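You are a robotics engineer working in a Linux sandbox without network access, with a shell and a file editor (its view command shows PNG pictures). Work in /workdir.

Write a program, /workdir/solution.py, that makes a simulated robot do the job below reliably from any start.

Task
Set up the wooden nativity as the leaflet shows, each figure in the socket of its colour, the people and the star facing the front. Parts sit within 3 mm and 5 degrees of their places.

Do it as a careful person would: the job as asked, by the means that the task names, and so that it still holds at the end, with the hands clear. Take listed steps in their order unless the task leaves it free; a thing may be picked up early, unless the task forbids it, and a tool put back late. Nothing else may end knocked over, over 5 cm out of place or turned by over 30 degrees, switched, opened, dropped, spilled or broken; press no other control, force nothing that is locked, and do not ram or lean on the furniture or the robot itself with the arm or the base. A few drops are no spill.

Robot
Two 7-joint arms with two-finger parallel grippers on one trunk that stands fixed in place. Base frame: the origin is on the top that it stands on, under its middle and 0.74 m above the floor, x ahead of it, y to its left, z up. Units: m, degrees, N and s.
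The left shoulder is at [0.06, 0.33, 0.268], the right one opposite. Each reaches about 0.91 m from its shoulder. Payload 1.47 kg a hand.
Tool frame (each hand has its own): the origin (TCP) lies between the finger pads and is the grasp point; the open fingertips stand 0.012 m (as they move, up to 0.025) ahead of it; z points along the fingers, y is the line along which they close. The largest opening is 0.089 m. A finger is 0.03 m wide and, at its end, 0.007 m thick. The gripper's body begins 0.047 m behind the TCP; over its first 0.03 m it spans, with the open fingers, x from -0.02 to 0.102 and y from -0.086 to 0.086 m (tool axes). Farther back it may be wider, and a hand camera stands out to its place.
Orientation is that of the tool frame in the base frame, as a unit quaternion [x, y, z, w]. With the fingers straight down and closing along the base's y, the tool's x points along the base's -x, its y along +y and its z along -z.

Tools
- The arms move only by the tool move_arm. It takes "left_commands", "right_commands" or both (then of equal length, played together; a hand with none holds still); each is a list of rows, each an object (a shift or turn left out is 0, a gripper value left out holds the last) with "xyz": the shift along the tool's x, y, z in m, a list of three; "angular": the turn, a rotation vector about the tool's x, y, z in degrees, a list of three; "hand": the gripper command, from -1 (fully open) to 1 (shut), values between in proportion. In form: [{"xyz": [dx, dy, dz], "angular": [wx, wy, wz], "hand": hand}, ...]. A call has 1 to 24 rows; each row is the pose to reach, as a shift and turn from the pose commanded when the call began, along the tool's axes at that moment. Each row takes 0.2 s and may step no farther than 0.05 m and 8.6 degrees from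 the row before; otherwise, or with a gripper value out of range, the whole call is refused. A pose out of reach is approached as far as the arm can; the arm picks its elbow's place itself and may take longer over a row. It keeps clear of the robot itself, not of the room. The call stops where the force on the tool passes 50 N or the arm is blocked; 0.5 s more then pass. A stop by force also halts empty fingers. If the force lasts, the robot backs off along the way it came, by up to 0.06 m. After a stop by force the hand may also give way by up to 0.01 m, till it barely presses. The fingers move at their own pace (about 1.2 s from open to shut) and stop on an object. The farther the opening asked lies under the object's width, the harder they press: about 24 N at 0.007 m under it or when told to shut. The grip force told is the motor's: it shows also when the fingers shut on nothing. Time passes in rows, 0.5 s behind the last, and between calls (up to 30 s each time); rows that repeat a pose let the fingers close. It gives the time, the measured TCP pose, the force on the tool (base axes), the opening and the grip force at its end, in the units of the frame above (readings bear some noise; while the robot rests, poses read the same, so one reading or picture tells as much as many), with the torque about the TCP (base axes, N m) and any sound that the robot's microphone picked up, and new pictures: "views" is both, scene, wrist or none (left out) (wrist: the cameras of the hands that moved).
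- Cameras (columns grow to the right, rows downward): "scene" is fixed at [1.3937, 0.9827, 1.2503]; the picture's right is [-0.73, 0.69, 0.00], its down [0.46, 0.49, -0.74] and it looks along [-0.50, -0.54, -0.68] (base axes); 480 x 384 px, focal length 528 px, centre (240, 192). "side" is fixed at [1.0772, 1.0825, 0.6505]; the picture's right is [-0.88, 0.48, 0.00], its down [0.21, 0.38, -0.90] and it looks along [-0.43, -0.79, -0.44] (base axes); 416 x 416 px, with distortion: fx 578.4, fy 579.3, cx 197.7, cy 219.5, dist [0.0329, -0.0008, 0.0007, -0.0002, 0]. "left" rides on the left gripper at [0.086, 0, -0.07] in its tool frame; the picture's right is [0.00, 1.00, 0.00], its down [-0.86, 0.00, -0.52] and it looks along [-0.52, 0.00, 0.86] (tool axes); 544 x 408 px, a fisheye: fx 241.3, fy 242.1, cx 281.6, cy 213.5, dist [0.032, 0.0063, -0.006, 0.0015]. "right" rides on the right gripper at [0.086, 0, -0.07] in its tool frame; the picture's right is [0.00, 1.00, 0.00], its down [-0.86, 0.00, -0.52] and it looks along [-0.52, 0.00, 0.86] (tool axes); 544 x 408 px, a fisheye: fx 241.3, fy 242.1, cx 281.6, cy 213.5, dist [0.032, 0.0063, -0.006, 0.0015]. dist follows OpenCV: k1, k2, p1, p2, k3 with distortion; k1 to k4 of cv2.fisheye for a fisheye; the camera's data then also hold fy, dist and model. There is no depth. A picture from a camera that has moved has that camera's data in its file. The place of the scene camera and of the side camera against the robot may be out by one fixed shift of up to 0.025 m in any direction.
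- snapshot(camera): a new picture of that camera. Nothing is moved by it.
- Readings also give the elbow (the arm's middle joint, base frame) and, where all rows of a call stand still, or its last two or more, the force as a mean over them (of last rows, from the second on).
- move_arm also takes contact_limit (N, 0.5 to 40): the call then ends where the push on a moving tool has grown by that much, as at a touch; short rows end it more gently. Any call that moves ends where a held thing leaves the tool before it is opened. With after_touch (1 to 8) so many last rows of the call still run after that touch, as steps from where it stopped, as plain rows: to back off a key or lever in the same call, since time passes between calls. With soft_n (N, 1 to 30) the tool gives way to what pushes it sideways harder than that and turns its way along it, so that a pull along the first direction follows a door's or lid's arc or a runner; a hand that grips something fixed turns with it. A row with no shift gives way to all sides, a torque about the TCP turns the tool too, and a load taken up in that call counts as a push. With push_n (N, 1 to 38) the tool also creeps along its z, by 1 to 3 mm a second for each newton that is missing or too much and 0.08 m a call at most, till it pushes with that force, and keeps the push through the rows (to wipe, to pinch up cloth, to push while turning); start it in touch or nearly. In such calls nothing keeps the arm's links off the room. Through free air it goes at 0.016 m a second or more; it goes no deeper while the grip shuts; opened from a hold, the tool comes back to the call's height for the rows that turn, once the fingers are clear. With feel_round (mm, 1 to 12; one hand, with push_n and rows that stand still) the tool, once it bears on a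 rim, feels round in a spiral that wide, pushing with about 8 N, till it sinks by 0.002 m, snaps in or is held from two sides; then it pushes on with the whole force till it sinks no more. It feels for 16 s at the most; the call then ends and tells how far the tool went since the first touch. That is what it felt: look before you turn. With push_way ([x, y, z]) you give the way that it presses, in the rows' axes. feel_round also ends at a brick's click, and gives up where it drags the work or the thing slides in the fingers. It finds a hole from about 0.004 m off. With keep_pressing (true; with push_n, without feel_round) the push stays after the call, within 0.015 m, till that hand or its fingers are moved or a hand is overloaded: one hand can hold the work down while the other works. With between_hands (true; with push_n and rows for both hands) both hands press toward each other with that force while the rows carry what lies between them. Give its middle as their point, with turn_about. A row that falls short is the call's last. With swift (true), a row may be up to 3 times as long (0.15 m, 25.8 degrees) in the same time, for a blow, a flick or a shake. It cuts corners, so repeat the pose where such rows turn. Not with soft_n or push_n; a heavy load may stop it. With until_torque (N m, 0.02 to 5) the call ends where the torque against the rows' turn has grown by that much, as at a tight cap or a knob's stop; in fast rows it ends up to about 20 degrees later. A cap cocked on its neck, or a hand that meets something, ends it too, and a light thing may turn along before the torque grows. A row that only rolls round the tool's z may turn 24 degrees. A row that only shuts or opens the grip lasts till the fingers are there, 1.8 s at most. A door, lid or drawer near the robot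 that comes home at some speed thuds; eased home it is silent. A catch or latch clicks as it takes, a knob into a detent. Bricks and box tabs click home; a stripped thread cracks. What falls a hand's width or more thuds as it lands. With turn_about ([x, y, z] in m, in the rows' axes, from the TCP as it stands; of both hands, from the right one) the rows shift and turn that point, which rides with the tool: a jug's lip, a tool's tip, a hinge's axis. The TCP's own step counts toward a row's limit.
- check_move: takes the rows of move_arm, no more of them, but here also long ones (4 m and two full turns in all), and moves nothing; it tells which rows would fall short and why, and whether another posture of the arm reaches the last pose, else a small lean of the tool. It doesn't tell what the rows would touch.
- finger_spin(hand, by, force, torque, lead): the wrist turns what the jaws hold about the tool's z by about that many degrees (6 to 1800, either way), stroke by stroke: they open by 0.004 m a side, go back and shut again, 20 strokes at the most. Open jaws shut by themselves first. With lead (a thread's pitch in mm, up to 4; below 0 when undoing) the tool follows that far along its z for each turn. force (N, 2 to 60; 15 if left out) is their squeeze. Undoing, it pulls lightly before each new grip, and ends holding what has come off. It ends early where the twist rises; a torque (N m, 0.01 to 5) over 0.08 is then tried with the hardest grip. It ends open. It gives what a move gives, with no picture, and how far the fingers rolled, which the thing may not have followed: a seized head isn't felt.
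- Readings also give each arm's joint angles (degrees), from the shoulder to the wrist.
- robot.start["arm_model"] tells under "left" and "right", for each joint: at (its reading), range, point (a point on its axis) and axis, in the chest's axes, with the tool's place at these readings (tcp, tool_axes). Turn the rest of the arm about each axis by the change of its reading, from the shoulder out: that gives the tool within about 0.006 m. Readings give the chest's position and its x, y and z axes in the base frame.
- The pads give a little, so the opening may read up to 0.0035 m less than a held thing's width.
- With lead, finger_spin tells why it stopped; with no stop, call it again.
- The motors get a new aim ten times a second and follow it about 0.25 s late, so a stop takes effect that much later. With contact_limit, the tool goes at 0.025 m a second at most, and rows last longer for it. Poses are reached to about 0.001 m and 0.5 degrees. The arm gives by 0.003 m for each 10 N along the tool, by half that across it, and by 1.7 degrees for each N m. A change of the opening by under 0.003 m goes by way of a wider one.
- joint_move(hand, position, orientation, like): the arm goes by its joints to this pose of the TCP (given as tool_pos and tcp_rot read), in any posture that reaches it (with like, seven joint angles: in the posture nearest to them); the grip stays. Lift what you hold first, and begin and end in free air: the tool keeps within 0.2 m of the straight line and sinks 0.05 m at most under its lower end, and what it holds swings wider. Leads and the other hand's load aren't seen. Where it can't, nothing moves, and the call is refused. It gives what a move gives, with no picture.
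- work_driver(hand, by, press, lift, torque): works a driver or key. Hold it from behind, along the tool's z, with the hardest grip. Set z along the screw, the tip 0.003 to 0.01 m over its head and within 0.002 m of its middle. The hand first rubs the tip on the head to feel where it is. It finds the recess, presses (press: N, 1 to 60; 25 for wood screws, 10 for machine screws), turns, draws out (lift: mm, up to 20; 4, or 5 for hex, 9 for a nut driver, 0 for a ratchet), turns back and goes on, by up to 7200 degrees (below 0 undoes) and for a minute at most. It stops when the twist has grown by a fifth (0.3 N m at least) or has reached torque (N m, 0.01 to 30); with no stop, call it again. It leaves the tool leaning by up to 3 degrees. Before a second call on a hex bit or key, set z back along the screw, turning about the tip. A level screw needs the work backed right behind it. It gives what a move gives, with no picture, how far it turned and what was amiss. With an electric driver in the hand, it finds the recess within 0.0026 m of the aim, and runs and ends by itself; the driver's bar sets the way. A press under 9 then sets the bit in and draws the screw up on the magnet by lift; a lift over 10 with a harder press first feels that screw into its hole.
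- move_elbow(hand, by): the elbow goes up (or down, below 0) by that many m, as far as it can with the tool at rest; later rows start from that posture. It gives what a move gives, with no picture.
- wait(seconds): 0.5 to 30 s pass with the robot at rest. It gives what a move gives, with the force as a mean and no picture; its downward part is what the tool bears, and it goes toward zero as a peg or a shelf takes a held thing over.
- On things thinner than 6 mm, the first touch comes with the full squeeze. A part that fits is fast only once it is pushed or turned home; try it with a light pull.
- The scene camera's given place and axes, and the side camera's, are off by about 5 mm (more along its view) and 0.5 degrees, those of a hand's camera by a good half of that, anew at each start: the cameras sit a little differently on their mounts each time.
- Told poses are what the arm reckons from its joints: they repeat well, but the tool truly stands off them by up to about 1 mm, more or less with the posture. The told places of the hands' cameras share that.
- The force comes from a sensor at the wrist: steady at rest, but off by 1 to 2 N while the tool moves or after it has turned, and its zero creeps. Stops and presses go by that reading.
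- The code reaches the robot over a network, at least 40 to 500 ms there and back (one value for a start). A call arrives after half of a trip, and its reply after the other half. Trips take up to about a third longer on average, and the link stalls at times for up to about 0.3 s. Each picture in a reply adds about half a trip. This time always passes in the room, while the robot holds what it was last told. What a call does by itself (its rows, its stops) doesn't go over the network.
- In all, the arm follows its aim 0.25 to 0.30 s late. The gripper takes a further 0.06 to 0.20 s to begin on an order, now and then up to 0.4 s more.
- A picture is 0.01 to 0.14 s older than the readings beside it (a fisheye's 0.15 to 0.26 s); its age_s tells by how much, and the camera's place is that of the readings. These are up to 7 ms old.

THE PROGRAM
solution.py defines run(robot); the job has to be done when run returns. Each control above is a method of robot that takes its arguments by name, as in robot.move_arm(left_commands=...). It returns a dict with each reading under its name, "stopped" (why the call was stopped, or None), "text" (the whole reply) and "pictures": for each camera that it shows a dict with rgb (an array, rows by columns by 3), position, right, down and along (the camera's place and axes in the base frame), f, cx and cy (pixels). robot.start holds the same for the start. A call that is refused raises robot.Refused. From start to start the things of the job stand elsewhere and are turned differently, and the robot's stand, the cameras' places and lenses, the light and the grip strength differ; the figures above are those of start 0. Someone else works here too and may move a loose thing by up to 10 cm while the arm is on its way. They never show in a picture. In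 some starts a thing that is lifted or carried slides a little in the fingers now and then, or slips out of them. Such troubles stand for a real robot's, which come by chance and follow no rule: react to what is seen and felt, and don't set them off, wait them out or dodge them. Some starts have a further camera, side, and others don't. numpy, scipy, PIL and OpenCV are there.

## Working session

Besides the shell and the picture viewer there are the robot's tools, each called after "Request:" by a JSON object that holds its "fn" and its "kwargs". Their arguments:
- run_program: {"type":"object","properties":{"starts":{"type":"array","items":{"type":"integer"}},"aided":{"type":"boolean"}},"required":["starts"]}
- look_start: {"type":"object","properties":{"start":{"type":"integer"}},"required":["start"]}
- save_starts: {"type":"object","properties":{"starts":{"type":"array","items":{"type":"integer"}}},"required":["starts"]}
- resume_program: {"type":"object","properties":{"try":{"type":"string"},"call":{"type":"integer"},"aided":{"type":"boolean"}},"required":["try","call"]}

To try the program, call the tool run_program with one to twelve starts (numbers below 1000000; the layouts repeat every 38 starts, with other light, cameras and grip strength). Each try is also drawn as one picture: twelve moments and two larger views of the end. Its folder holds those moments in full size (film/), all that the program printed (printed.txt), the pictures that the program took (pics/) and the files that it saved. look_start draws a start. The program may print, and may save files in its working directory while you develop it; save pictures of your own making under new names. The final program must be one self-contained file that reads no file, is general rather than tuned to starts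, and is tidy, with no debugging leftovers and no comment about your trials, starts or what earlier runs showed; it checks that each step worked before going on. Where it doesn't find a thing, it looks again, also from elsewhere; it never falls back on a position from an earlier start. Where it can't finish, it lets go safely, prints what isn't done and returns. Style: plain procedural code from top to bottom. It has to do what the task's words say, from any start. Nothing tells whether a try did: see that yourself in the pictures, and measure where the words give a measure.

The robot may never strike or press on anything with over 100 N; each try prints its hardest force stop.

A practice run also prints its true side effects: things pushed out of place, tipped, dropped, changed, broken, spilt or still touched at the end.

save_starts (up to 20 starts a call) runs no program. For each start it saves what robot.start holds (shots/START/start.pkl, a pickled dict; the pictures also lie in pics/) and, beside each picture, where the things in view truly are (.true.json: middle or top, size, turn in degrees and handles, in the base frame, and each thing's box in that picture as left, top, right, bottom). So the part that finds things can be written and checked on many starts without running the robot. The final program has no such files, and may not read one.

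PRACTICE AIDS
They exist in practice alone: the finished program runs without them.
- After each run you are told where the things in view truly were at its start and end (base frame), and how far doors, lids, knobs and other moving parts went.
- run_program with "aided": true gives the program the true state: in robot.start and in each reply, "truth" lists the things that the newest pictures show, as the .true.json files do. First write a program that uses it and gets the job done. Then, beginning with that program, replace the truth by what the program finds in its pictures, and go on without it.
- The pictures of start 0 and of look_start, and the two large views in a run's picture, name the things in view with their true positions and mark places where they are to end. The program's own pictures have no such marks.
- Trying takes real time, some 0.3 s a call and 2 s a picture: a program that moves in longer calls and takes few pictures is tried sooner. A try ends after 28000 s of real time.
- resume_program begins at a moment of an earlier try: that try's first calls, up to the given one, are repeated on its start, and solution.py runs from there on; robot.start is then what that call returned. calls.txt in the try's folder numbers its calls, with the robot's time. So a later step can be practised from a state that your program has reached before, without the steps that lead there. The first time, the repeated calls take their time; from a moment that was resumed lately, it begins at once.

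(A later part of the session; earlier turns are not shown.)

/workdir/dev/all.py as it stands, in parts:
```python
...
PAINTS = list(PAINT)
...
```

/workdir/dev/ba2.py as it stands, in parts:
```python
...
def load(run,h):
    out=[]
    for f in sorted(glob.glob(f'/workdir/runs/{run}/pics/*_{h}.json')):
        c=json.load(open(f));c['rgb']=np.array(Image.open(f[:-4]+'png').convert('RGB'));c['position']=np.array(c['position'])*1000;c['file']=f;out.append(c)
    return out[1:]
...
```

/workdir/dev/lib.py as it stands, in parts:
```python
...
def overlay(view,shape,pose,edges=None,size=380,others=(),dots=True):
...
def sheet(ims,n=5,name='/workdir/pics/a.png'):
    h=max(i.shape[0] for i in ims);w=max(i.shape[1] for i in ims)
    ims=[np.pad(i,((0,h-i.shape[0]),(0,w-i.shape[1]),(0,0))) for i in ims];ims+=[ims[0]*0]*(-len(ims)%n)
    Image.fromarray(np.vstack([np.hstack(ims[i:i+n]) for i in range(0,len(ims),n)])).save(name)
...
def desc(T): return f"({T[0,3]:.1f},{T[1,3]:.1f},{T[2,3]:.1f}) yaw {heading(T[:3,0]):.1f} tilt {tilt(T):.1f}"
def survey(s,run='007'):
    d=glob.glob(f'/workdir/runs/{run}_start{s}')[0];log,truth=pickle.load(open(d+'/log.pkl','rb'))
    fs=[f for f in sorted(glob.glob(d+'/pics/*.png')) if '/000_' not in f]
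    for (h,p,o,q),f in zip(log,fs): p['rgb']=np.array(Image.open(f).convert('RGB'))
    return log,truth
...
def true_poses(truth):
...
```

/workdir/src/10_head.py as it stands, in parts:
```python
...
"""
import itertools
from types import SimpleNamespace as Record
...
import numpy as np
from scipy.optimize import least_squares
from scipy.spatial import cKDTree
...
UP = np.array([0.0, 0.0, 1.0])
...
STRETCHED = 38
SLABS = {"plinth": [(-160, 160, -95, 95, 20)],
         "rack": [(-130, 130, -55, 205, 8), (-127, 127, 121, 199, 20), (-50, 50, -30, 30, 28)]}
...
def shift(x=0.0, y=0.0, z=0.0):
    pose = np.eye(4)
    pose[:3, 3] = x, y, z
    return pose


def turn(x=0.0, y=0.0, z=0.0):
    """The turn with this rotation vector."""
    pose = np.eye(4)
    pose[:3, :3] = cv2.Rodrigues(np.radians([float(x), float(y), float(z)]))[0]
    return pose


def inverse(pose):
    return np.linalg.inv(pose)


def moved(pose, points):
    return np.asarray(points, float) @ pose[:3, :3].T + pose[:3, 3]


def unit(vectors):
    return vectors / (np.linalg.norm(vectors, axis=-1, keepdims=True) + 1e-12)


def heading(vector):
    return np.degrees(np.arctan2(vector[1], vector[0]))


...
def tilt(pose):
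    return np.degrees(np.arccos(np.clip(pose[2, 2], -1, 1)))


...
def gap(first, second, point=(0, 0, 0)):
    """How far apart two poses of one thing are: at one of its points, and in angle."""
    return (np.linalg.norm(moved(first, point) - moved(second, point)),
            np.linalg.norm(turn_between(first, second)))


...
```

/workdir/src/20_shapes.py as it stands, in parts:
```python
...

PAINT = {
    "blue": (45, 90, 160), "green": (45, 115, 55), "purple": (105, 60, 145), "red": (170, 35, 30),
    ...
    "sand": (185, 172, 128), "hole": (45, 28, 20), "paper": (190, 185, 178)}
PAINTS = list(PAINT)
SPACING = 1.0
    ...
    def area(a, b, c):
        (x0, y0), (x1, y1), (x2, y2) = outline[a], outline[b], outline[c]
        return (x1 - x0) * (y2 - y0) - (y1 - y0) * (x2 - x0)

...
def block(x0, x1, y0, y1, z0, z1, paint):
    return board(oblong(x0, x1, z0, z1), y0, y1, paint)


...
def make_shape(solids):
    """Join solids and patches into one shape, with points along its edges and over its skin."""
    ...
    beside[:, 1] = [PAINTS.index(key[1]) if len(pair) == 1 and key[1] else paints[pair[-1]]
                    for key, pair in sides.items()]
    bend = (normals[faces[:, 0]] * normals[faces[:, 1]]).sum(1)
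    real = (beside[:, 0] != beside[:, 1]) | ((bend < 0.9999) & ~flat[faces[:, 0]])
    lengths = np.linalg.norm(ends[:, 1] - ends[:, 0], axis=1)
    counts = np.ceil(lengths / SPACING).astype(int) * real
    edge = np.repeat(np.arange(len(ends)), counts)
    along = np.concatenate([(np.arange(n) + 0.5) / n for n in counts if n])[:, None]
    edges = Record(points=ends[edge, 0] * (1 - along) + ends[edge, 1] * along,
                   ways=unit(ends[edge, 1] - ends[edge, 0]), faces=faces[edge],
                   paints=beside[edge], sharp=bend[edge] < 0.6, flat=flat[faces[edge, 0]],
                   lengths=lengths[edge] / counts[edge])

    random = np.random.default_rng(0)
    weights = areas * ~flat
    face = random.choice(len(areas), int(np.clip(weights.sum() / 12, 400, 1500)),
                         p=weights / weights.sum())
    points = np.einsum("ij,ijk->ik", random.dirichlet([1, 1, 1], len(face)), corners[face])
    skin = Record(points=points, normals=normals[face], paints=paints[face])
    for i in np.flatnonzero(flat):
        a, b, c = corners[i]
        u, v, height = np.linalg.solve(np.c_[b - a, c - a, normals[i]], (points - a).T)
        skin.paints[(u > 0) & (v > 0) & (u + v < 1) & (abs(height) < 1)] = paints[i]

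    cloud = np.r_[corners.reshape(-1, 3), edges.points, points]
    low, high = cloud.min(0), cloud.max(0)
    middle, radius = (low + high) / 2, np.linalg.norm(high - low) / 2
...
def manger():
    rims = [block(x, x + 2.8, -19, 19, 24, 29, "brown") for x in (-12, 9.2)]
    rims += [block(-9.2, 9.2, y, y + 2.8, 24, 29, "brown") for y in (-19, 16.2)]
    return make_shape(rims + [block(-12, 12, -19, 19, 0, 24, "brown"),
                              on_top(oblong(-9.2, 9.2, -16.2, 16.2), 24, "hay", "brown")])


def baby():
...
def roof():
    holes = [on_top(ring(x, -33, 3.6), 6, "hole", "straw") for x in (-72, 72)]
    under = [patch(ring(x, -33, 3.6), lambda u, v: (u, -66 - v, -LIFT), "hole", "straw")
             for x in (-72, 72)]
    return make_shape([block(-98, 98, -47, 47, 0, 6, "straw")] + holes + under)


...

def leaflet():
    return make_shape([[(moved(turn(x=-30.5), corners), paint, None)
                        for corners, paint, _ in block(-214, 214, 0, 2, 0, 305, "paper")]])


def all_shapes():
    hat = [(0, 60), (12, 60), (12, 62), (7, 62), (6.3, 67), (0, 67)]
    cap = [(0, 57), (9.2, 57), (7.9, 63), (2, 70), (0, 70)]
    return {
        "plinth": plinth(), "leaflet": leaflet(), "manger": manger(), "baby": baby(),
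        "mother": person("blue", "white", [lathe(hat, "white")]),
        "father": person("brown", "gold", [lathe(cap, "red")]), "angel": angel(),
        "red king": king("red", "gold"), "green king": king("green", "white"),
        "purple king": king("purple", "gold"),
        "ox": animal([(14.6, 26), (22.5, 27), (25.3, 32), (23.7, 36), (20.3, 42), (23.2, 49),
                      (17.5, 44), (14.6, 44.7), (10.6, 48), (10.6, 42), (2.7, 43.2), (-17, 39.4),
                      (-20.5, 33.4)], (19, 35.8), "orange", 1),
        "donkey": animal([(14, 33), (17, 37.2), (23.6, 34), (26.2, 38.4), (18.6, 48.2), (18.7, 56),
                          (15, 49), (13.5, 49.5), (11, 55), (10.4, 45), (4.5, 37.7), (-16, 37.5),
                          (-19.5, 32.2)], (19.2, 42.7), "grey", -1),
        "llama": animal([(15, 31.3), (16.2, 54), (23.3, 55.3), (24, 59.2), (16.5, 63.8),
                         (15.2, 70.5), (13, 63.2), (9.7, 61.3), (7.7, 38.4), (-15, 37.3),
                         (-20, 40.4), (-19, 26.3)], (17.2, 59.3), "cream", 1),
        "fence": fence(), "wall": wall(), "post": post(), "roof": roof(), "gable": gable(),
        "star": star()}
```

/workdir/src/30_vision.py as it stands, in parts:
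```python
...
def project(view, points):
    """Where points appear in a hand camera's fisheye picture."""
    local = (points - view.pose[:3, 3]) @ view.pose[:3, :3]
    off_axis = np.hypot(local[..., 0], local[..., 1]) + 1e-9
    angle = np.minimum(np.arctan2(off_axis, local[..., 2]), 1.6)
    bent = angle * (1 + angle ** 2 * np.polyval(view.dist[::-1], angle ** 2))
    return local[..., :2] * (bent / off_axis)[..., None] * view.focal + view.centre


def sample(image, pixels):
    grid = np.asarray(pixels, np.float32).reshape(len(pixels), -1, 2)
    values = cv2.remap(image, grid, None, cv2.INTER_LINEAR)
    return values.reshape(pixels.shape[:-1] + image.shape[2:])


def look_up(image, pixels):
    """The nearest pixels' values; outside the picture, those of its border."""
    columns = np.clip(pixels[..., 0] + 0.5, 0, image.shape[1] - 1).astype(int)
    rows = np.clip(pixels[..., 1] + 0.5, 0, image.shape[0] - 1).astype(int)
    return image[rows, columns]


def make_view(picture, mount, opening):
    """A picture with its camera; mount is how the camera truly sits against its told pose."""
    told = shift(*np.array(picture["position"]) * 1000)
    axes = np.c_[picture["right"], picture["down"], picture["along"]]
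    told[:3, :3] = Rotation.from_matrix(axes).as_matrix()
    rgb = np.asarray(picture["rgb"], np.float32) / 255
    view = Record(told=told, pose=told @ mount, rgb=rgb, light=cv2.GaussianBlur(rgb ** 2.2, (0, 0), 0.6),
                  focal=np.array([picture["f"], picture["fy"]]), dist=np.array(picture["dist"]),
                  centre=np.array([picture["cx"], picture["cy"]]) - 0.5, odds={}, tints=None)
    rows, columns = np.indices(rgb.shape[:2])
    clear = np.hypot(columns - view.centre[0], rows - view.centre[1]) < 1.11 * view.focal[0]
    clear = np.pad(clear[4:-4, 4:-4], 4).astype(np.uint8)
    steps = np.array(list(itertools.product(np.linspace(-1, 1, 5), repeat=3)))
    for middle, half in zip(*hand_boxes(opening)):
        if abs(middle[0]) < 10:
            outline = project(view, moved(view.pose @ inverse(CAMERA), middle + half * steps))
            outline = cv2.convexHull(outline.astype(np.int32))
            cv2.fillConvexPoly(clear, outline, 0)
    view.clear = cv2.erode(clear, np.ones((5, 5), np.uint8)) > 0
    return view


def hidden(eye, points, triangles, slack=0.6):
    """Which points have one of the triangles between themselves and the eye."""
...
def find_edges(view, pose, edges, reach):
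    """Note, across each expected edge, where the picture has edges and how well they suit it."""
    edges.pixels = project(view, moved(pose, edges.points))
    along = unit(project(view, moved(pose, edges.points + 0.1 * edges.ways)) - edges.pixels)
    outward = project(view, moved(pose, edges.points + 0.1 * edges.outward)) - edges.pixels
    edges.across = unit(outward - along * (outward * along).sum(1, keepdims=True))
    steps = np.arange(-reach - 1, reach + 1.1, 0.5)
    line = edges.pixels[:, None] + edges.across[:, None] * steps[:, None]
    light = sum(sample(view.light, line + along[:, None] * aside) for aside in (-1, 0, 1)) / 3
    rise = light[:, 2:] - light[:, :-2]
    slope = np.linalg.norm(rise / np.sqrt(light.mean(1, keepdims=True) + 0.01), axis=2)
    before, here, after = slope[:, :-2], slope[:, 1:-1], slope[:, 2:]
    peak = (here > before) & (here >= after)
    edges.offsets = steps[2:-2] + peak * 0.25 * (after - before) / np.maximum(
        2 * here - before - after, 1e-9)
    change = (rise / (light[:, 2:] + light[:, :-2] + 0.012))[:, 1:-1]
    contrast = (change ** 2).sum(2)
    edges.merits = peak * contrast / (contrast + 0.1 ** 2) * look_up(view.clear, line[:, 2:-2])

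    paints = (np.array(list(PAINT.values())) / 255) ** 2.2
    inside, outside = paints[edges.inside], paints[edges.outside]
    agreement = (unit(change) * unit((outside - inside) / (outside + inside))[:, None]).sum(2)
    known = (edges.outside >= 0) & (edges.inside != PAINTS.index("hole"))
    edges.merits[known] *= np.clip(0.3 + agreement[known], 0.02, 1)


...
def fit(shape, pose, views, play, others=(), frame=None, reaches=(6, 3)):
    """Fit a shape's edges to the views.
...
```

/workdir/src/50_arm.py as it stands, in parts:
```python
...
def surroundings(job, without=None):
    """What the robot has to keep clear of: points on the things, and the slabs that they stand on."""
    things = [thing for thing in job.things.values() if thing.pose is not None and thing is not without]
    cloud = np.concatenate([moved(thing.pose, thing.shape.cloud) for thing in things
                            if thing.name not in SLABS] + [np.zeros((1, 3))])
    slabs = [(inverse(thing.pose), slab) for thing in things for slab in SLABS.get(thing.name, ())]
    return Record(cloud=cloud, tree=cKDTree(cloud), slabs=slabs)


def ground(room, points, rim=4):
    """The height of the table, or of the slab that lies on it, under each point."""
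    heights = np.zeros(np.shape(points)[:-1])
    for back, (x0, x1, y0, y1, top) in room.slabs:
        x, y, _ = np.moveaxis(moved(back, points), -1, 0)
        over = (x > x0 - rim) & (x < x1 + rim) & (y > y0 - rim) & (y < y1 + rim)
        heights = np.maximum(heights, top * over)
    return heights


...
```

View /workdir/pics/a.png

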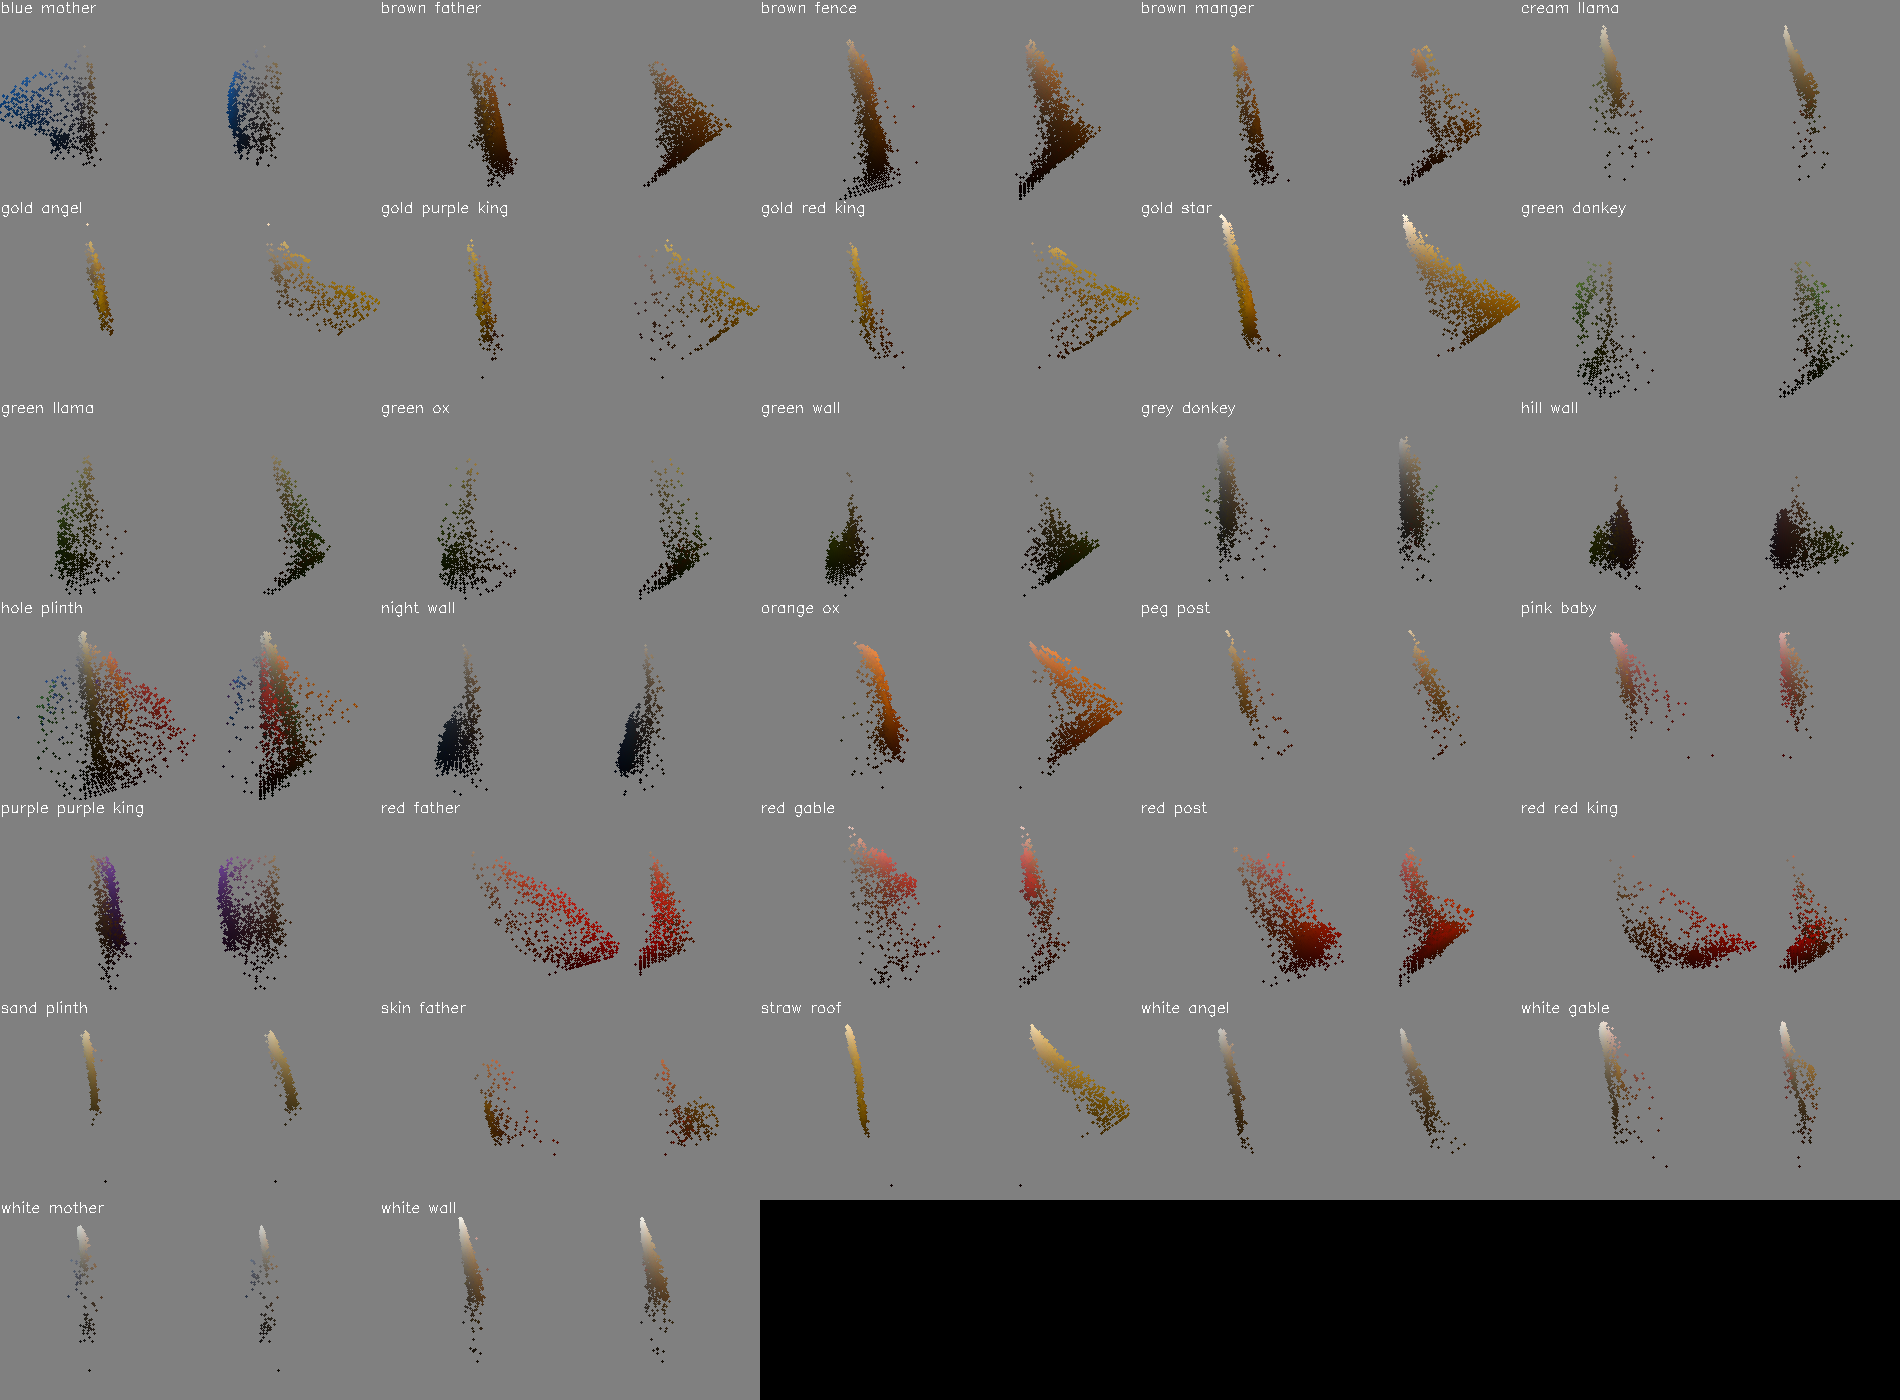

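```bash
cd /workdir; python3 - <<'E'
f='/workdir/src/20_shapes.py';s=open(f).read()
a=s.index('PAINT = {');b=s.index('PAINTS =')
s=s[:a]+'''# How each paint looks in the shade, in the light, and where it glints.
PAINT = {
    "blue": [(12, 20, 32), (22, 62, 118), (70, 100, 145)],
    "green": [(10, 14, 0), (30, 80, 25), (80, 105, 60)],
    "purple": [(28, 12, 20), (80, 42, 100), (115, 80, 125)],
    "red": [(45, 4, 0), (150, 18, 3), (185, 95, 82)],
    "brown": [(16, 5, 0), (90, 50, 6), (150, 112, 82)],
    "white": [(80, 62, 40), (188, 187, 182), (215, 205, 188)],
    "cream": [(85, 65, 34), (160, 146, 118), (192, 183, 162)],
    "grey": [(32, 27, 18), (100, 97, 88), (145, 142, 138)],
    "orange": [(55, 20, 0), (175, 85, 15), (200, 135, 92)],
    "pink": [(100, 58, 45), (170, 120, 112), (200, 163, 158)],
    "gold": [(68, 40, 0), (175, 130, 12), (205, 175, 110)],
    "skin": [(66, 34, 6), (155, 105, 50), (185, 140, 100)],
    "black": [(8, 4, 2), (25, 20, 15), (60, 50, 40)],
    "straw": [(100, 70, 4), (190, 152, 72), (215, 185, 135)],
    "hay": [(90, 66, 20), (180, 155, 85), (195, 175, 125)],
    "night": [(6, 8, 14), (20, 30, 50), (45, 48, 62)],
    "hill": [(19, 10, 8), (55, 35, 35), (70, 52, 52)],
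    "peg": [(80, 50, 18), (160, 130, 85), (200, 180, 145)],
    "sand": [(85, 67, 32), (168, 148, 104), (196, 182, 148)],
    "hole": [(8, 3, 0), (60, 30, 20), (100, 85, 60)],
    "paper": [(70, 62, 52), (150, 143, 132), (200, 195, 188)]}
LIT = (np.array(list(PAINT.values()))[:, 1] / 255) ** 2.2 + 0.005
'''+s[b:]
s=s.replace('''    edges = Record(points=ends[edge, 0] * (1 - along) + ends[edge, 1] * along,
                   ways=unit(ends[edge, 1] - ends[edge, 0]), faces=faces[edge],
                   paints=beside[edge], sharp=bend[edge] < 0.6, flat=flat[faces[edge, 0]],
                   lengths=lengths[edge] / counts[edge])
''','''    edges = Record(points=ends[edge, 0] * (1 - along) + ends[edge, 1] * along,
                   ways=unit(ends[edge, 1] - ends[edge, 0]), faces=faces[edge],
                   paints=beside[edge], sharp=bend[edge] < 0.6, flat=flat[faces[edge, 0]],
                   lengths=lengths[edge] / counts[edge])
''')
s=s.replace("skin = Record(points=points, normals=normals[face], paints=paints[face])","skin = Record(points=points, normals=normals[face], paints=paints[face], area=weights.sum())")
s=s.replace('''def leaflet():''','''def rack():
    """The tray of the stable's parts, with its rack and with the block under the roof."""
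    return make_shape([block(x0, x1, y0, y1, 0, top, "peg") for x0, x1, y0, y1, top in SLABS["rack"]])


def leaflet():''').replace('"leaflet": leaflet(), "manger": manger(), "baby": baby(),','"leaflet": leaflet(), "rack": rack(),\n        "manger": manger(), "baby": baby(),')
open(f,'w').write(s)
f='/workdir/src/30_vision.py';s=open(f).read()
s=s.replace('''    paints = (np.array(list(PAINT.values())) / 255) ** 2.2
    inside, outside = paints[edges.inside], paints[edges.outside]
''','''    inside, outside = LIT[edges.inside], LIT[edges.outside]
''')
s=s.replace(" - 0.5, odds={}, tints=None)"," - 0.5)")
s=s.replace('''    return view


def hidden''','''    view.tints = tint_numbers(rgb)
    view.common = tint_shares(view.tints[view.clear])
    return view


def hidden''')
s=s.replace('''def make_view(''','''TINTS = (16, 64, 40)


def tint_numbers(rgb):
    """Each colour's cell in a table of brightness, redness and yellowness."""
    red, green, blue = np.moveaxis(np.sqrt(np.clip(rgb, 0, 1) + 0.02), -1, 0)
    cells = ((red + green + blue) / 3 * 16, (red - green + 0.24) / 0.012, (green - blue + 0.24) / 0.02)
    return np.ravel_multi_index([cell.astype(int) for cell in cells], TINTS, mode="clip")


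def tint_shares(tints):
    counts = np.bincount(tints, minlength=np.prod(TINTS)).reshape(TINTS)
    return gaussian_filter(counts.astype(np.float32) / len(tints), 0.6).ravel()


@functools.cache
def paint_shares():
    """For each paint, how often it shows each tint under changing light."""
    random, count = np.random.default_rng(0), 60000
    blends = random.dirichlet([0.6, 0.8, 0.5], count)
    gains = np.exp(random.normal(0, 0.08, (count, 1)) + random.normal(0, 0.012, (count, 3)))
    grain = random.normal(0, 1.5, (count, 3))
    return np.array([tint_shares(tint_numbers((blends @ looks * gains + grain) / 255))
                     for looks in PAINT.values()])


def make_view(''')
s=s.replace("    bent = angle * (1 + angle ** 2 * np.polyval(view.dist[::-1], angle ** 2))\n","""    square, (k1, k2, k3, k4) = angle * angle, view.dist
    bent = angle * (1 + square * (k1 + square * (k2 + square * (k3 + square * k4))))
""").replace("off_axis = np.hypot(local[..., 0], local[..., 1]) + 1e-9","off_axis = np.sqrt(local[..., 0] ** 2 + local[..., 1] ** 2) + 1e-9")
open(f,'w').write(s)
f='/workdir/src/10_head.py';s=open(f).read()
s=s.replace("import itertools","import functools\nimport itertools").replace("from scipy.optimize","from scipy.ndimage import gaussian_filter\nfrom scipy.optimize")
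s=s.replace('SLABS = {"plinth": [(-160, 160, -95, 95, 20)],','TABLE = (150, 790, -680, 680)\nSLABS = {"plinth": [(-160, 160, -95, 95, 20)], "roof": [(-98, 98, -47, 47, 6)],')
open(f,'w').write(s)
f='/workdir/src/50_arm.py';s=open(f).read()
s=s.replace('if thing.name not in SLABS]','if thing.name not in ("plinth", "rack")]').replace("np.maximum(heights, top * over)","np.maximum(heights, (top + level) * over)").replace("for back, (x0, x1, y0, y1, top) in room.slabs","for back, level, (x0, x1, y0, y1, top) in room.slabs").replace("slabs = [(inverse(thing.pose), slab) for thing in things for slab in SLABS.get(thing.name, ())]","slabs = [(inverse(thing.pose), thing.pose[2, 3], slab)\n             for thing in things for slab in SLABS.get(thing.name, ())]")
open(f,'w').write(s)
E
cat > src/40_find.py <<'E'
# ---------------------------------------------------------------- finding things

PEOPLE = ("mother", "father", "angel", "red king", "green king", "purple king")


def in_the_way(job, thing):
    """The known things, as (shape, pose), that can hide this one."""
    return [(other.shape, other.pose) for other in job.things.values()
            if other is not thing and other.pose is not None]


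def depth_picture(view, others):
    """For each pixel, the distance to the known thing that it shows."""
    depths = np.where(view.clear, 2000, 0).astype(np.float32)
    for shape, pose in others:
        points = moved(pose, shape.skin.points)
        pixels = project(view, points)
        seen = look_up(view.clear, pixels)
        if seen.any() and (shape.high[2] > 28 or shape.radius < 150):
            distances = np.linalg.norm(points[seen] - view.pose[:3, 3], axis=1)
            spots = np.full(depths.shape, 2000, np.float32)
            np.minimum.at(spots, tuple((pixels[seen] + 0.5).astype(int).T[::-1]), distances)
            spread = np.sqrt(shape.skin.area / len(points)) * view.focal[0] / np.median(distances)
            depths = np.minimum(depths, cv2.erode(spots, np.ones((2 * round(0.7 * spread) + 1,) * 2)))
    return depths


def colour_clues(shape, views, others):
    """For each view: how well each tint speaks for each of a shape's paints, and what is in the way."""
    used = np.unique(shape.skin.paints)
    shares = paint_shares()[used]
    clues = []
    for view in views:
        odds = np.zeros(paint_shares().shape, np.float32)
        odds[used] = np.log(0.2 + np.minimum((0.7 * shares + 0.1 * shares.mean(0)) / (view.common + 2e-6), 12))
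        clues.append((view, odds, depth_picture(view, others)))
    return clues


def colour_score(shape, poses, clues, count):
    """For each pose: how strongly the colours speak for the shape there, and how many pixels it covers."""
    skin, turns = shape.skin, poses[:, :3, :3].swapaxes(1, 2)
    points, normals = skin.points[:count] @ turns + poses[:, None, :3, 3], skin.normals[:count] @ turns
    score = covered = 0
    for view, odds, depths in clues:
        rays, pixels = view.pose[:3, 3] - points, project(view, points)
        distances = np.sqrt(np.einsum("ijk,ijk->ij", rays, rays))
        areas = np.maximum(np.einsum("ijk,ijk->ij", rays, normals), 0) / distances ** 3
        areas *= (distances < look_up(depths, pixels) - 4) * (view.focal[0] ** 2 * skin.area / points.shape[1])
        score = score + (areas * odds[skin.paints[:count], look_up(view.tints, pixels)]).sum(1)
        covered = covered + areas.sum(1)
    return score, covered


def rests(thing, fallen):
    """The ways in which a thing can rest on a level surface, its middle over the origin."""
    attitudes = [np.eye(4)]
    if fallen:
        rolls = range(0, 360, 30 if thing.name in PEOPLE else 90)
        attitudes += [np.eye(4), turn(x=180)] + [turn(x=90) @ turn(z=roll) for roll in rolls]
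    return np.array([shift(*-moved(attitude, thing.shape.middle)[:2],
                           -moved(attitude, thing.shape.solid)[..., 2].min()) @ attitude
                     for attitude in attitudes])


def likely_poses(job, thing, clues, area, fallen):
    """A few poses in an area that the colours speak for: random guesses, bred for some rounds."""
    shape, random, room = thing.shape, job.random, surroundings(job, thing)
    attitudes = rests(thing, fallen)

    def as_poses(guesses):
        x, y, yaw, attitude, on_tray = guesses.T
        poses = np.tile(np.eye(4), (len(guesses), 1, 1))
        poses[:, :3, :3] = Rotation.from_rotvec(yaw[:, None] * UP, degrees=True).as_matrix()
        poses[:, :2, 3] = np.c_[x, y]
        poses[:, 2, 3] = np.where(on_tray > 0.5, thing.level, ground(room, poses[:, :3, 3], rim=0))
        return poses @ attitudes[attitude.astype(int)]

    step = min(shape.radius / 3, 25 if thing.name in ("plinth", "leaflet", "roof") else 9)
    count = int((area[1] - area[0]) * (area[3] - area[2]) / step ** 2 * (4 if fallen else 1.3)) + 2000
    guesses = random.uniform((area[0], area[2], -180, 0, 0), (area[1], area[3], 180, len(attitudes), 1), (count, 5))
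    detail = 4 if thing.name == "plinth" else 1
    for samples, kept, scatter in ((20, 60, 1), (50, 30, 0.6), (80, 16, 0.35), (120, 10, 0.2), (200, 8, 0.1), (350, 5, 0)):
        scores = np.concatenate([colour_score(shape, as_poses(batch), clues, samples * detail)[0]
                                 for batch in np.array_split(guesses, len(guesses) * samples // 15000 + 1)])
        guesses, best = guesses[np.argsort(-scores)], []
        while len(guesses) and len(best) < kept:
            best.append(guesses[0])
            off = guesses - guesses[0]
            guesses = guesses[(np.hypot(off[:, 0], off[:, 1]) > step) | (abs((off[:, 2] + 180) % 360 - 180) > 50)
                              | (guesses[:, 3] // 1 != guesses[0, 3] // 1)]
        children = np.repeat(best, 30, axis=0)
        children[:, :3] += random.normal(0, scatter, (len(children), 3)) * (0.7 * step, 0.7 * step, 25)
        children[::5, 2] += 180
        children[::3, 4] = random.random(len(children[::3]))
        guesses = np.r_[best, children]
    return as_poses(np.array(best))


def face_yaw(thing, pose, views, others):
    """Turn a person about its axis to where its eyes and bib show; also tell how plainly they do."""
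    shape, edges = thing.shape, thing.shape.edges
    points, faces = edges.points[edges.flat], edges.faces[edges.flat, 0]
    outward = np.cross(edges.ways[edges.flat], shape.normals[faces])
    outward *= np.sign(((points - shape.corners[faces].mean(1)) * outward).sum(1))[:, None]
    expected = unit(np.log(LIT[edges.paints[edges.flat, 0]] / LIT[edges.paints[edges.flat, 1]]))
    poses = np.array([pose @ turn(z=yaw) for yaw in range(0, 360, 3)])
    turns, scores = poses[:, :3, :3].swapaxes(1, 2), np.zeros(len(poses))
    inner, outer = ((points + aside * outward) @ turns + pose[:3, 3] for aside in (-1, 1.6))
    for view in views:
        rays, pixels = view.pose[:3, 3] - inner, project(view, inner)
        distances = np.linalg.norm(rays, axis=2)
        weights = np.maximum((rays * (shape.normals[faces] @ turns)).sum(2) / distances - 0.15, 0)
        weights *= (distances < look_up(depth_picture(view, others), pixels)) * view.focal[0] / distances
        contrast = np.log((sample(view.light, pixels) + 0.005) / (sample(view.light, project(view, outer)) + 0.005))
        scores += (weights * np.tanh(2 * (contrast * expected).sum(2))) @ edges.lengths[edges.flat]
    best = scores.argmax()
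    return poses[best], scores[best] - np.roll(scores, -best)[12:-11].max()


def refit(job, thing, pose, views, reaches=(5, 3)):
    """Fit a thing that stands or lies somewhere, and weigh how well the views bear it out."""
    others, plain = in_the_way(job, thing), 99.0
    play = (3, 3, 0.2, 0, 0, 8) if tilt(pose) < 1 else (3, 3, 0.5, 4, 4, 8)
    found = fit(thing.shape, pose, views, play, others, reaches=reaches)
    if thing.name in PEOPLE and thing.name != "angel":
        turned, plain = face_yaw(thing, found.pose, views, others)
        if plain > PLAIN:
            found = fit(thing.shape, turned, views, play, others, reaches=(3,))
    found.plain = plain
    return found


PLAIN = 2.0


def search(job, thing, views, area=TABLE, fallen=False):
    """Look for a thing in some views: the best fit, or None."""
    clues = colour_clues(thing.shape, views, in_the_way(job, thing))
    poses = list(likely_poses(job, thing, clues, area, fallen))
    about = shift(*moved(poses[0], thing.shape.middle))
    fits = [refit(job, thing, pose, views) for pose in poses + [about @ turn(z=180) @ inverse(about) @ poses[0]]]
    scores, covered = colour_score(thing.shape, np.array([found.pose for found in fits]), clues, 1500)
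    best = np.argmax([found.support for found in fits] * np.sqrt(np.maximum(scores, 0)))
    fits[best].colour = scores[best] / (covered[best] + 30)
    fits[best].rivals = [(f.pose, f.support, s, s / (c + 30)) for f, s, c in zip(fits, scores, covered)]  #D
    return fits[best]


E
cd dev; cat > t6.py <<'E'
from lib import *
S=all_shapes();D=pickle.load(open('mounts.pkl','rb'))
ORDER=['plinth','leaflet','roof','wall','post','post','fence','fence','gable','mother','purple king','green king','red king','father','ox','donkey','angel','llama','manger','baby','star']
ims=[]
for s in map(int,sys.argv[1:]):
    log,truth=survey(s);tp=true_poses(truth);tp+=[('ox',dict(tp)['llama']@shift(-150)),('donkey',dict(tp)['llama']@shift(-75))]
    views=[make_view(p,D[s,h],o) for h,p,o,q in log];first=[make_view(p,np.eye(4),o) for h,p,o,q in log[:2]]
    job=Record(things={},random=np.random.default_rng(0));print('--',s)
    for i,k in enumerate(ORDER):
        th=job.things[i]=Record(name=k,shape=S[k],pose=None,level={'roof':28,'plinth':0,'leaflet':0}.get(k,8));t=time.time()
        vs=first if i<2 else [views[j] for j in (2,3,4,9,10,11)]
        f=search(job,th,vs);th.pose=f.pose
        e=min([(gap(T,f.pose)[0],heading((inverse(T)@f.pose)[:3,0])) for a,T in tp if a==k],default=None)
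        bad=e is not None and(e[0]>3 or (k!='post' and abs((e[1]+90)%(180 if k in('fence','star') else 360)-90)>4))
        if bad or e is None or len(sys.argv)==2 or f.support<.45 or f.colour<.7 or f.plain<5:print('BAD' if bad else '   ',k,desc(f.pose) if e is None else np.round(e,1),f'sup {f.support:.2f} col {f.colour:.2f} plain {f.plain:.1f} {time.time()-t:.1f}s')
        if k=='roof':job.things['rack']=Record(name='rack',shape=S['rack'],pose=f.pose@shift(z=-f.pose[2,3]))
        if (bad or e is None) and f.sights: v,ed=max(f.sights,key=lambda x:len(x[1].points));ims.append(overlay(v,S[k],f.pose,ed,size=300))
sheet(ims,6)
E
python3 t6.py 2
```

```text
-- 2
BAD plinth [794.6 146.2] sup 0.00 col 0.19 plain 99.0 0.4s
    leaflet (719.8,565.9,1.1) yaw 179.4 tilt 0.0 sup 0.36 col 0.44 plain 99.0 0.1s
BAD roof [ 416.4 -169.9] sup 0.27 col 0.21 plain 99.0 0.3s
BAD wall [972.3  87.6] sup 0.33 col 0.43 plain 99.0 0.5s
    post [  1.6 -23.7] sup 0.68 col 0.31 plain 99.0 0.5s
    post [  1.5 109.6] sup 0.73 col 0.07 plain 99.0 0.5s
    fence [   1.2 -179.7] sup 0.66 col 1.56 plain 99.0 0.6s
    fence [   1.6 -179.7] sup 0.62 col 1.54 plain 99.0 0.5s
BAD gable [772.9  83.8] sup 0.07 col -0.60 plain 99.0 0.5s
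    mother [ 1.3 -1.5] sup 0.63 col 0.68 plain 5.5 0.8s
    purple king [ 1.4 -1.4] sup 0.57 col 0.83 plain 7.1 0.8s
BAD green king [ 1.4 -5.9] sup 0.61 col 0.19 plain 5.3 0.8s
BAD red king [  1.4 -12.4] sup 0.54 col 1.12 plain 2.3 0.7s
BAD father [   1.6 -116.9] sup 0.56 col 0.64 plain 0.9 0.8s
    ox [1.  0.8] sup 0.62 col 0.70 plain 99.0 0.5s
BAD donkey [333.9  44.6] sup 0.08 col -0.83 plain 99.0 0.5s
BAD angel [ 457.  -120.7] sup 0.17 col 0.72 plain 99.0 0.5s
BAD llama [481.1  57.9] sup 0.39 col 0.30 plain 99.0 0.5s
    manger (280.6,482.4,0.0) yaw -52.4 tilt 0.0 sup 0.59 col 1.52 plain 99.0 0.5s
    baby (571.9,345.0,8.0) yaw -116.5 tilt 0.0 sup 0.51 col 1.42 plain 99.0 0.7s
BAD star [713.  143.3] sup 0.39 col 1.33 plain 99.0 0.5s
```

```bash
cd /workdir/dev; cat > t7.py <<'E'
from lib import *
S=all_shapes();D=pickle.load(open('mounts.pkl','rb'));s=2
log,truth=survey(s);views=[make_view(p,D[s,h],o) for h,p,o,q in log];ims=[]
for j,ps in((1,['sand','straw','paper']),(4,['red','white','night']),(11,['grey','cream','gold'])):
    v=views[j];ims.append((v.rgb*255*(.5+.5*v.clear[...,None])).astype('u1'))
    for p in ps:
        o=np.log(.2+np.minimum(.8*paint_shares()[PAINTS.index(p)]/(v.common+2e-6),12))[v.tints]
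        ims.append(np.dstack([np.clip(o*100,0,255),np.clip(o*100,0,255),np.clip(-o*70,0,255)]).astype('u1'))
sheet([cv2.resize(i[::-1,::-1],(480,360)) for i in ims],4)
E
python3 t7.py
```

```text
(no output)
```

View /workdir/pics/a.png

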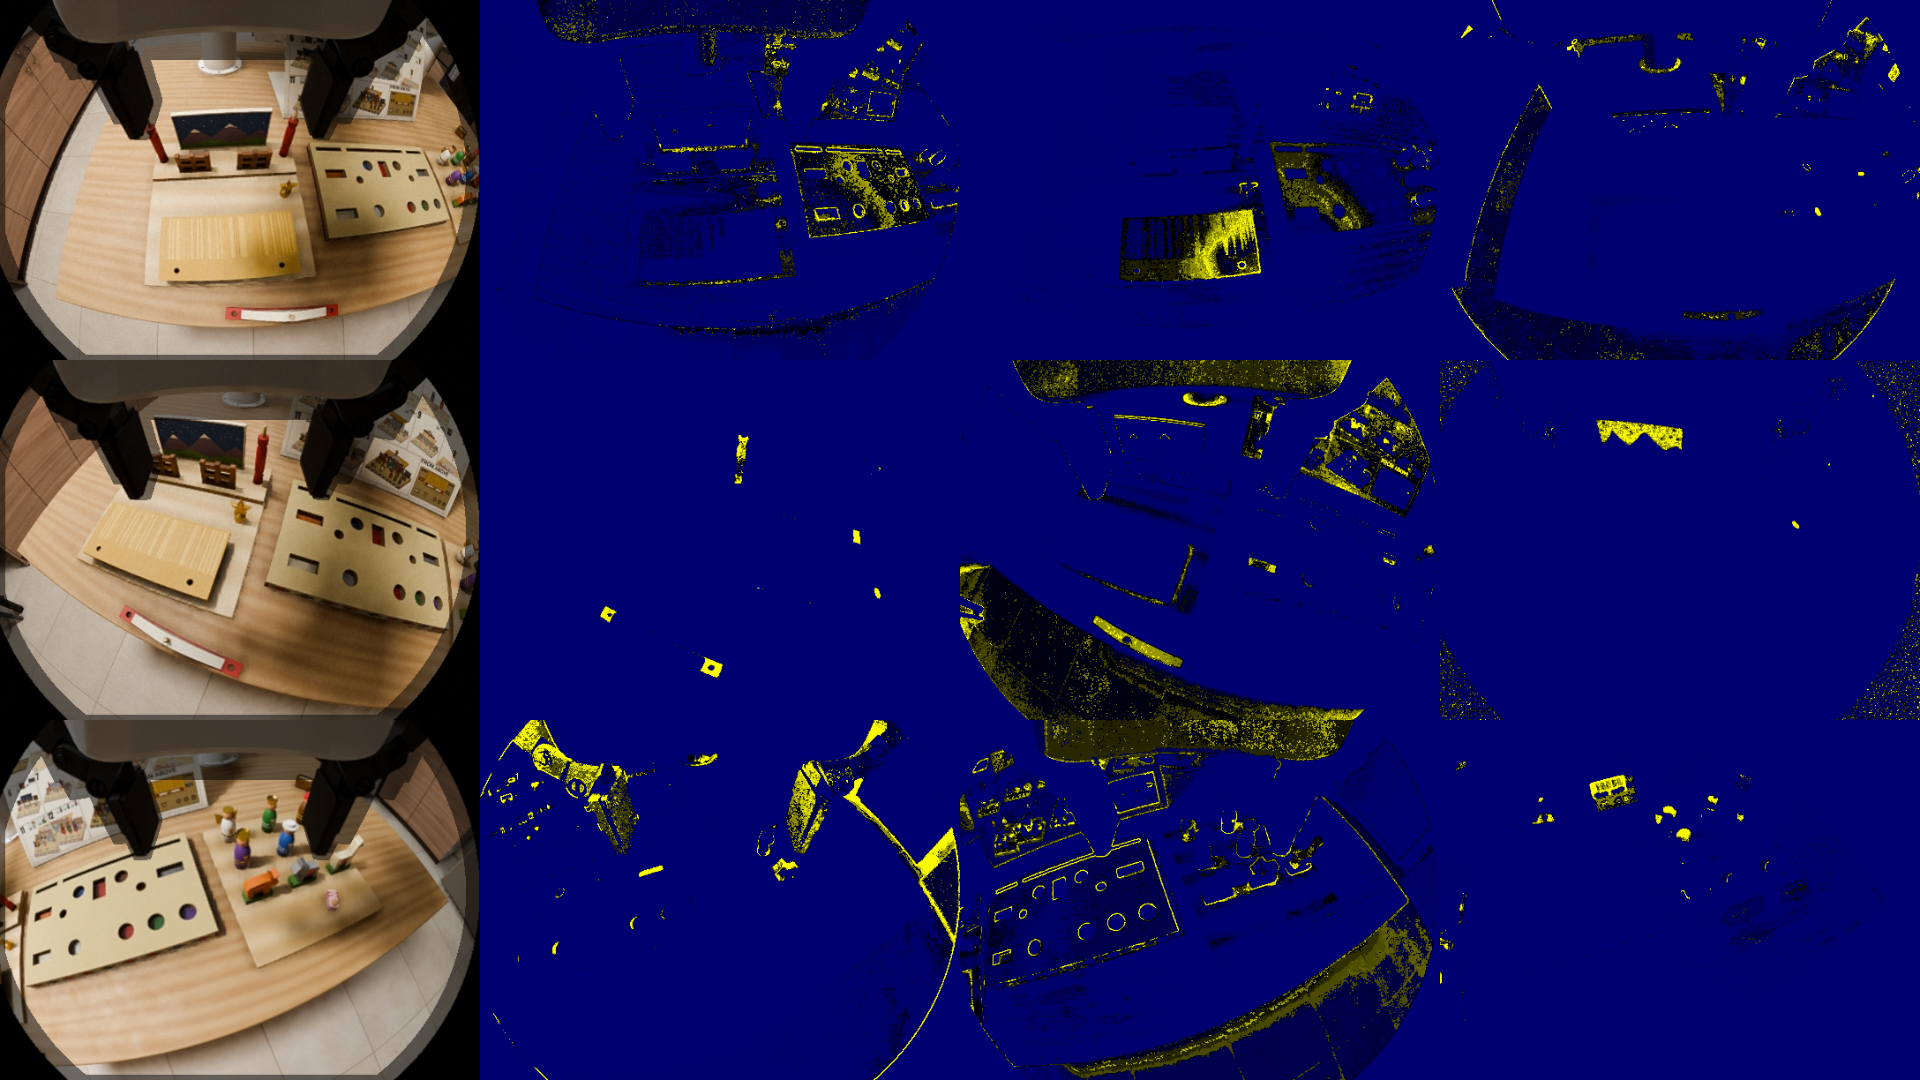

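```bash
cd /workdir/dev; cat > t8.py <<'E'
from lib import *
import collections
S=all_shapes();D=pickle.load(open('mounts.pkl','rb'));C=collections.defaultdict(list);r=np.random.default_rng(0)
for s in (1,2,3,4,5,8,16,20):
    log,truth=survey(s);tp=dict(true_poses(truth))
    pts={'wood':np.r_[r.uniform((250,-620,0),(650,-570,0),(100,3)),r.uniform((250,520,0),(650,580,0),(100,3)),r.uniform((200,300,0),(330,560,0),(100,3))],
     'tray':np.r_[moved(tp['llama'],r.uniform((-160,-70,0),(-70,-25,0),(100,3))),moved(tp['roof'],r.uniform((-100,70,-20),(60,110,-20),(100,3)))],
     'floor':r.uniform((820,-600,0),(860,600,0),(200,3)),'leaf':r.uniform((150,-80,120),(170,20,150),(200,3))}
    for h,p,o,q in log:
        v=make_view(p,D[s,h],o)
        for k,W in pts.items():
            px=project(v,W);C[k].append(look_up(v.rgb,px)[look_up(v.clear,px)&(np.linalg.norm(W-v.pose[:3,3],axis=1)<(600 if k=='leaf' else 420))]*255)
for p,c in C.items():
    c=np.concatenate(c);c=c[np.argsort(c.sum(1))];n=len(c)
    print(p,n)
    for a,b in((.02,.1),(.3,.45),(.65,.8),(.9,.98)):
        d=c[int(a*n):int(b*n)];print('  ',np.median(d,0),np.percentile(d[:,0]-d[:,1],(10,90)),np.percentile(d[:,1]-d[:,2],(10,90)))
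E
python3 t8.py
```

```text
wood 3832
   [109.  82.  48.] [ 9. 35.] [13. 40.]
   [150. 119.  79.] [27. 35.] [34. 45.]
   [179. 152. 124.] [11. 34.] [11. 38.]
   [211. 184. 155.] [11. 31.] [13. 36.]
tray 8634
   [79. 56. 28.] [17. 28.] [20. 34.]
   [156. 129.  90.] [21. 34.] [30. 46.]
   [180. 161. 135.] [15. 26.] [21. 34.]
   [200. 185. 161.] [11. 24.] [18. 32.]
floor 481
   [49. 38. 26.] [ 7.8 23.2] [ 8.  17.2]
   [85. 59. 39.] [23. 29.] [18. 23.]
   [102.  73.  50.] [27. 31.] [20. 26.]
   [145. 132. 114.] [12. 14.] [12.8 20. ]
leaf 842
   [47.5 34.5 22. ] [ 6.7 17. ] [ 7. 20.]
   [91.  80.5 62.5] [ 5. 19.] [ 8. 25.]
   [176.  170.  159.5] [ 3. 11.] [ 7. 26.]
   [196. 190. 182.] [3.7 6. ] [7. 9.]
```

```bash
cd /workdir; python3 - <<'E'
f='/workdir/src/20_shapes.py';s=open(f).read()
s=s.replace('''    "paper": [(70, 62, 52), (150, 143, 132), (200, 195, 188)]}''','''    "paper": [(70, 60, 46), (165, 159, 149), (204, 198, 189)],
    "wood": [(85, 58, 24), (168, 131, 88), (216, 187, 153)],
    "tray": [(80, 57, 28), (168, 143, 104), (210, 196, 172)],
    "tiles": [(85, 70, 55), (155, 141, 124), (200, 189, 176)]}
GROUNDS = ("wood", "tray", "tiles", "paper", "sand", "straw")''').replace('0, top, "peg")','0, top, "tray")')
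open(f,'w').write(s)
f='/workdir/src/30_vision.py';s=open(f).read()
s=s.replace('''    view.common = tint_shares(view.tints[view.clear])
''','')
open(f,'w').write(s)
f='/workdir/src/40_find.py';s=open(f).read()
a=s.index('def colour_clues');b=s.index('def colour_score')
s=s[:a]+'''def colour_clues(shape, views, others):
    """For each view: the odds for each of a shape's paints against the ground nearby, and the depths."""
    shares, used = paint_shares(), np.unique(shape.skin.paints)
    grounds = [number for number in map(PAINTS.index, GROUNDS) if number not in used]
    wanted = 0.8 * shares[used] + 0.15 * shares[used].mean(0)
    clues = []
    for view in views:
        anything, likes = shares.mean(0)[view.tints] + 1e-6, shares[grounds][:, view.tints]
        nearby = [cv2.blur(share, (61, 61)) + 0.01 for share in likes / (likes.sum(0) + anything)]
        odds = np.log(0.25 + wanted[:, view.tints] / ((likes * nearby).sum(0) + 0.6 * anything))
        clues.append((view, odds, depth_picture(view, others)))
    return clues


'''+s[b:]
s=s.replace('''        rays, pixels = view.pose[:3, 3] - points, project(view, points)
        distances = np.sqrt''','''        rays, pixels = view.pose[:3, 3] - points, nearest_pixels(depths, project(view, points))
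        distances = np.sqrt''').replace("(distances < look_up(depths, pixels) - 4)","(distances < depths[pixels] - 4)").replace("odds[skin.paints[:count], look_up(view.tints, pixels)]","odds[(paints, *pixels)]").replace("    score = covered = 0\n","    paints, score, covered = np.unique(skin.paints, return_inverse=True)[1][:count], 0, 0\n")
open(f,'w').write(s)
f='/workdir/src/30_vision.py';s=open(f).read()
a=s.index('def look_up');b=s.index('TINTS =')
s=s[:a]+'''def nearest_pixels(image, pixels):
    """Rows and columns of the nearest pixels; outside the picture, those of its border."""
    return (np.clip(pixels[..., 1] + 0.5, 0, image.shape[0] - 1).astype(int),
            np.clip(pixels[..., 0] + 0.5, 0, image.shape[1] - 1).astype(int))


def look_up(image, pixels):
    return image[nearest_pixels(image, pixels)]


'''+s[b:]
open(f,'w').write(s)
E
cd dev; python3 t6.py 2
```

```text
-- 2
    plinth [2.3 0.9] sup 0.64 col 0.19 plain 99.0 0.5s
    leaflet (722.6,566.3,1.1) yaw 179.5 tilt 0.0 sup 0.35 col 0.40 plain 99.0 0.2s
    roof [0.7 0.3] sup 0.57 col 1.45 plain 99.0 0.5s
    wall [ 1.5 -0.2] sup 0.62 col 1.75 plain 99.0 0.7s
    post [  1.4 178.9] sup 0.77 col 1.54 plain 99.0 0.6s
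    post [  1.6 -26.3] sup 0.77 col 2.16 plain 99.0 0.6s
    fence [   0.8 -179.6] sup 0.67 col 2.62 plain 99.0 0.6s
    fence [   1.3 -179.8] sup 0.63 col 2.72 plain 99.0 0.6s
BAD gable [1018.4  -83.4] sup 0.16 col 0.10 plain 99.0 0.6s
    mother [ 1.3 -1.2] sup 0.64 col 1.02 plain 3.7 0.9s
    purple king [1.4 0. ] sup 0.58 col 1.37 plain 7.0 0.9s
BAD green king [ 1.4 -4.6] sup 0.61 col 0.89 plain 3.6 0.9s
BAD red king [ 1.3 18. ] sup 0.54 col 1.46 plain 0.7 0.8s
BAD father [   1.5 -145.5] sup 0.60 col 1.40 plain 1.0 0.8s
    ox [1.  0.8] sup 0.61 col 1.73 plain 99.0 0.7s
    donkey [1.3 0.5] sup 0.55 col 0.50 plain 99.0 0.7s
BAD angel [182.3 162.5] sup 0.32 col 0.47 plain 99.0 0.7s
BAD llama [ 9.  26.7] sup 0.38 col 0.15 plain 99.0 0.7s
    manger (280.7,482.4,0.0) yaw -52.4 tilt 0.0 sup 0.59 col 1.71 plain 99.0 0.7s
    baby (571.8,345.1,8.0) yaw -115.6 tilt 0.0 sup 0.48 col 1.73 plain 99.0 0.9s
BAD star [181.6 -33.8] sup 0.15 col 0.90 plain 99.0 0.6s
```

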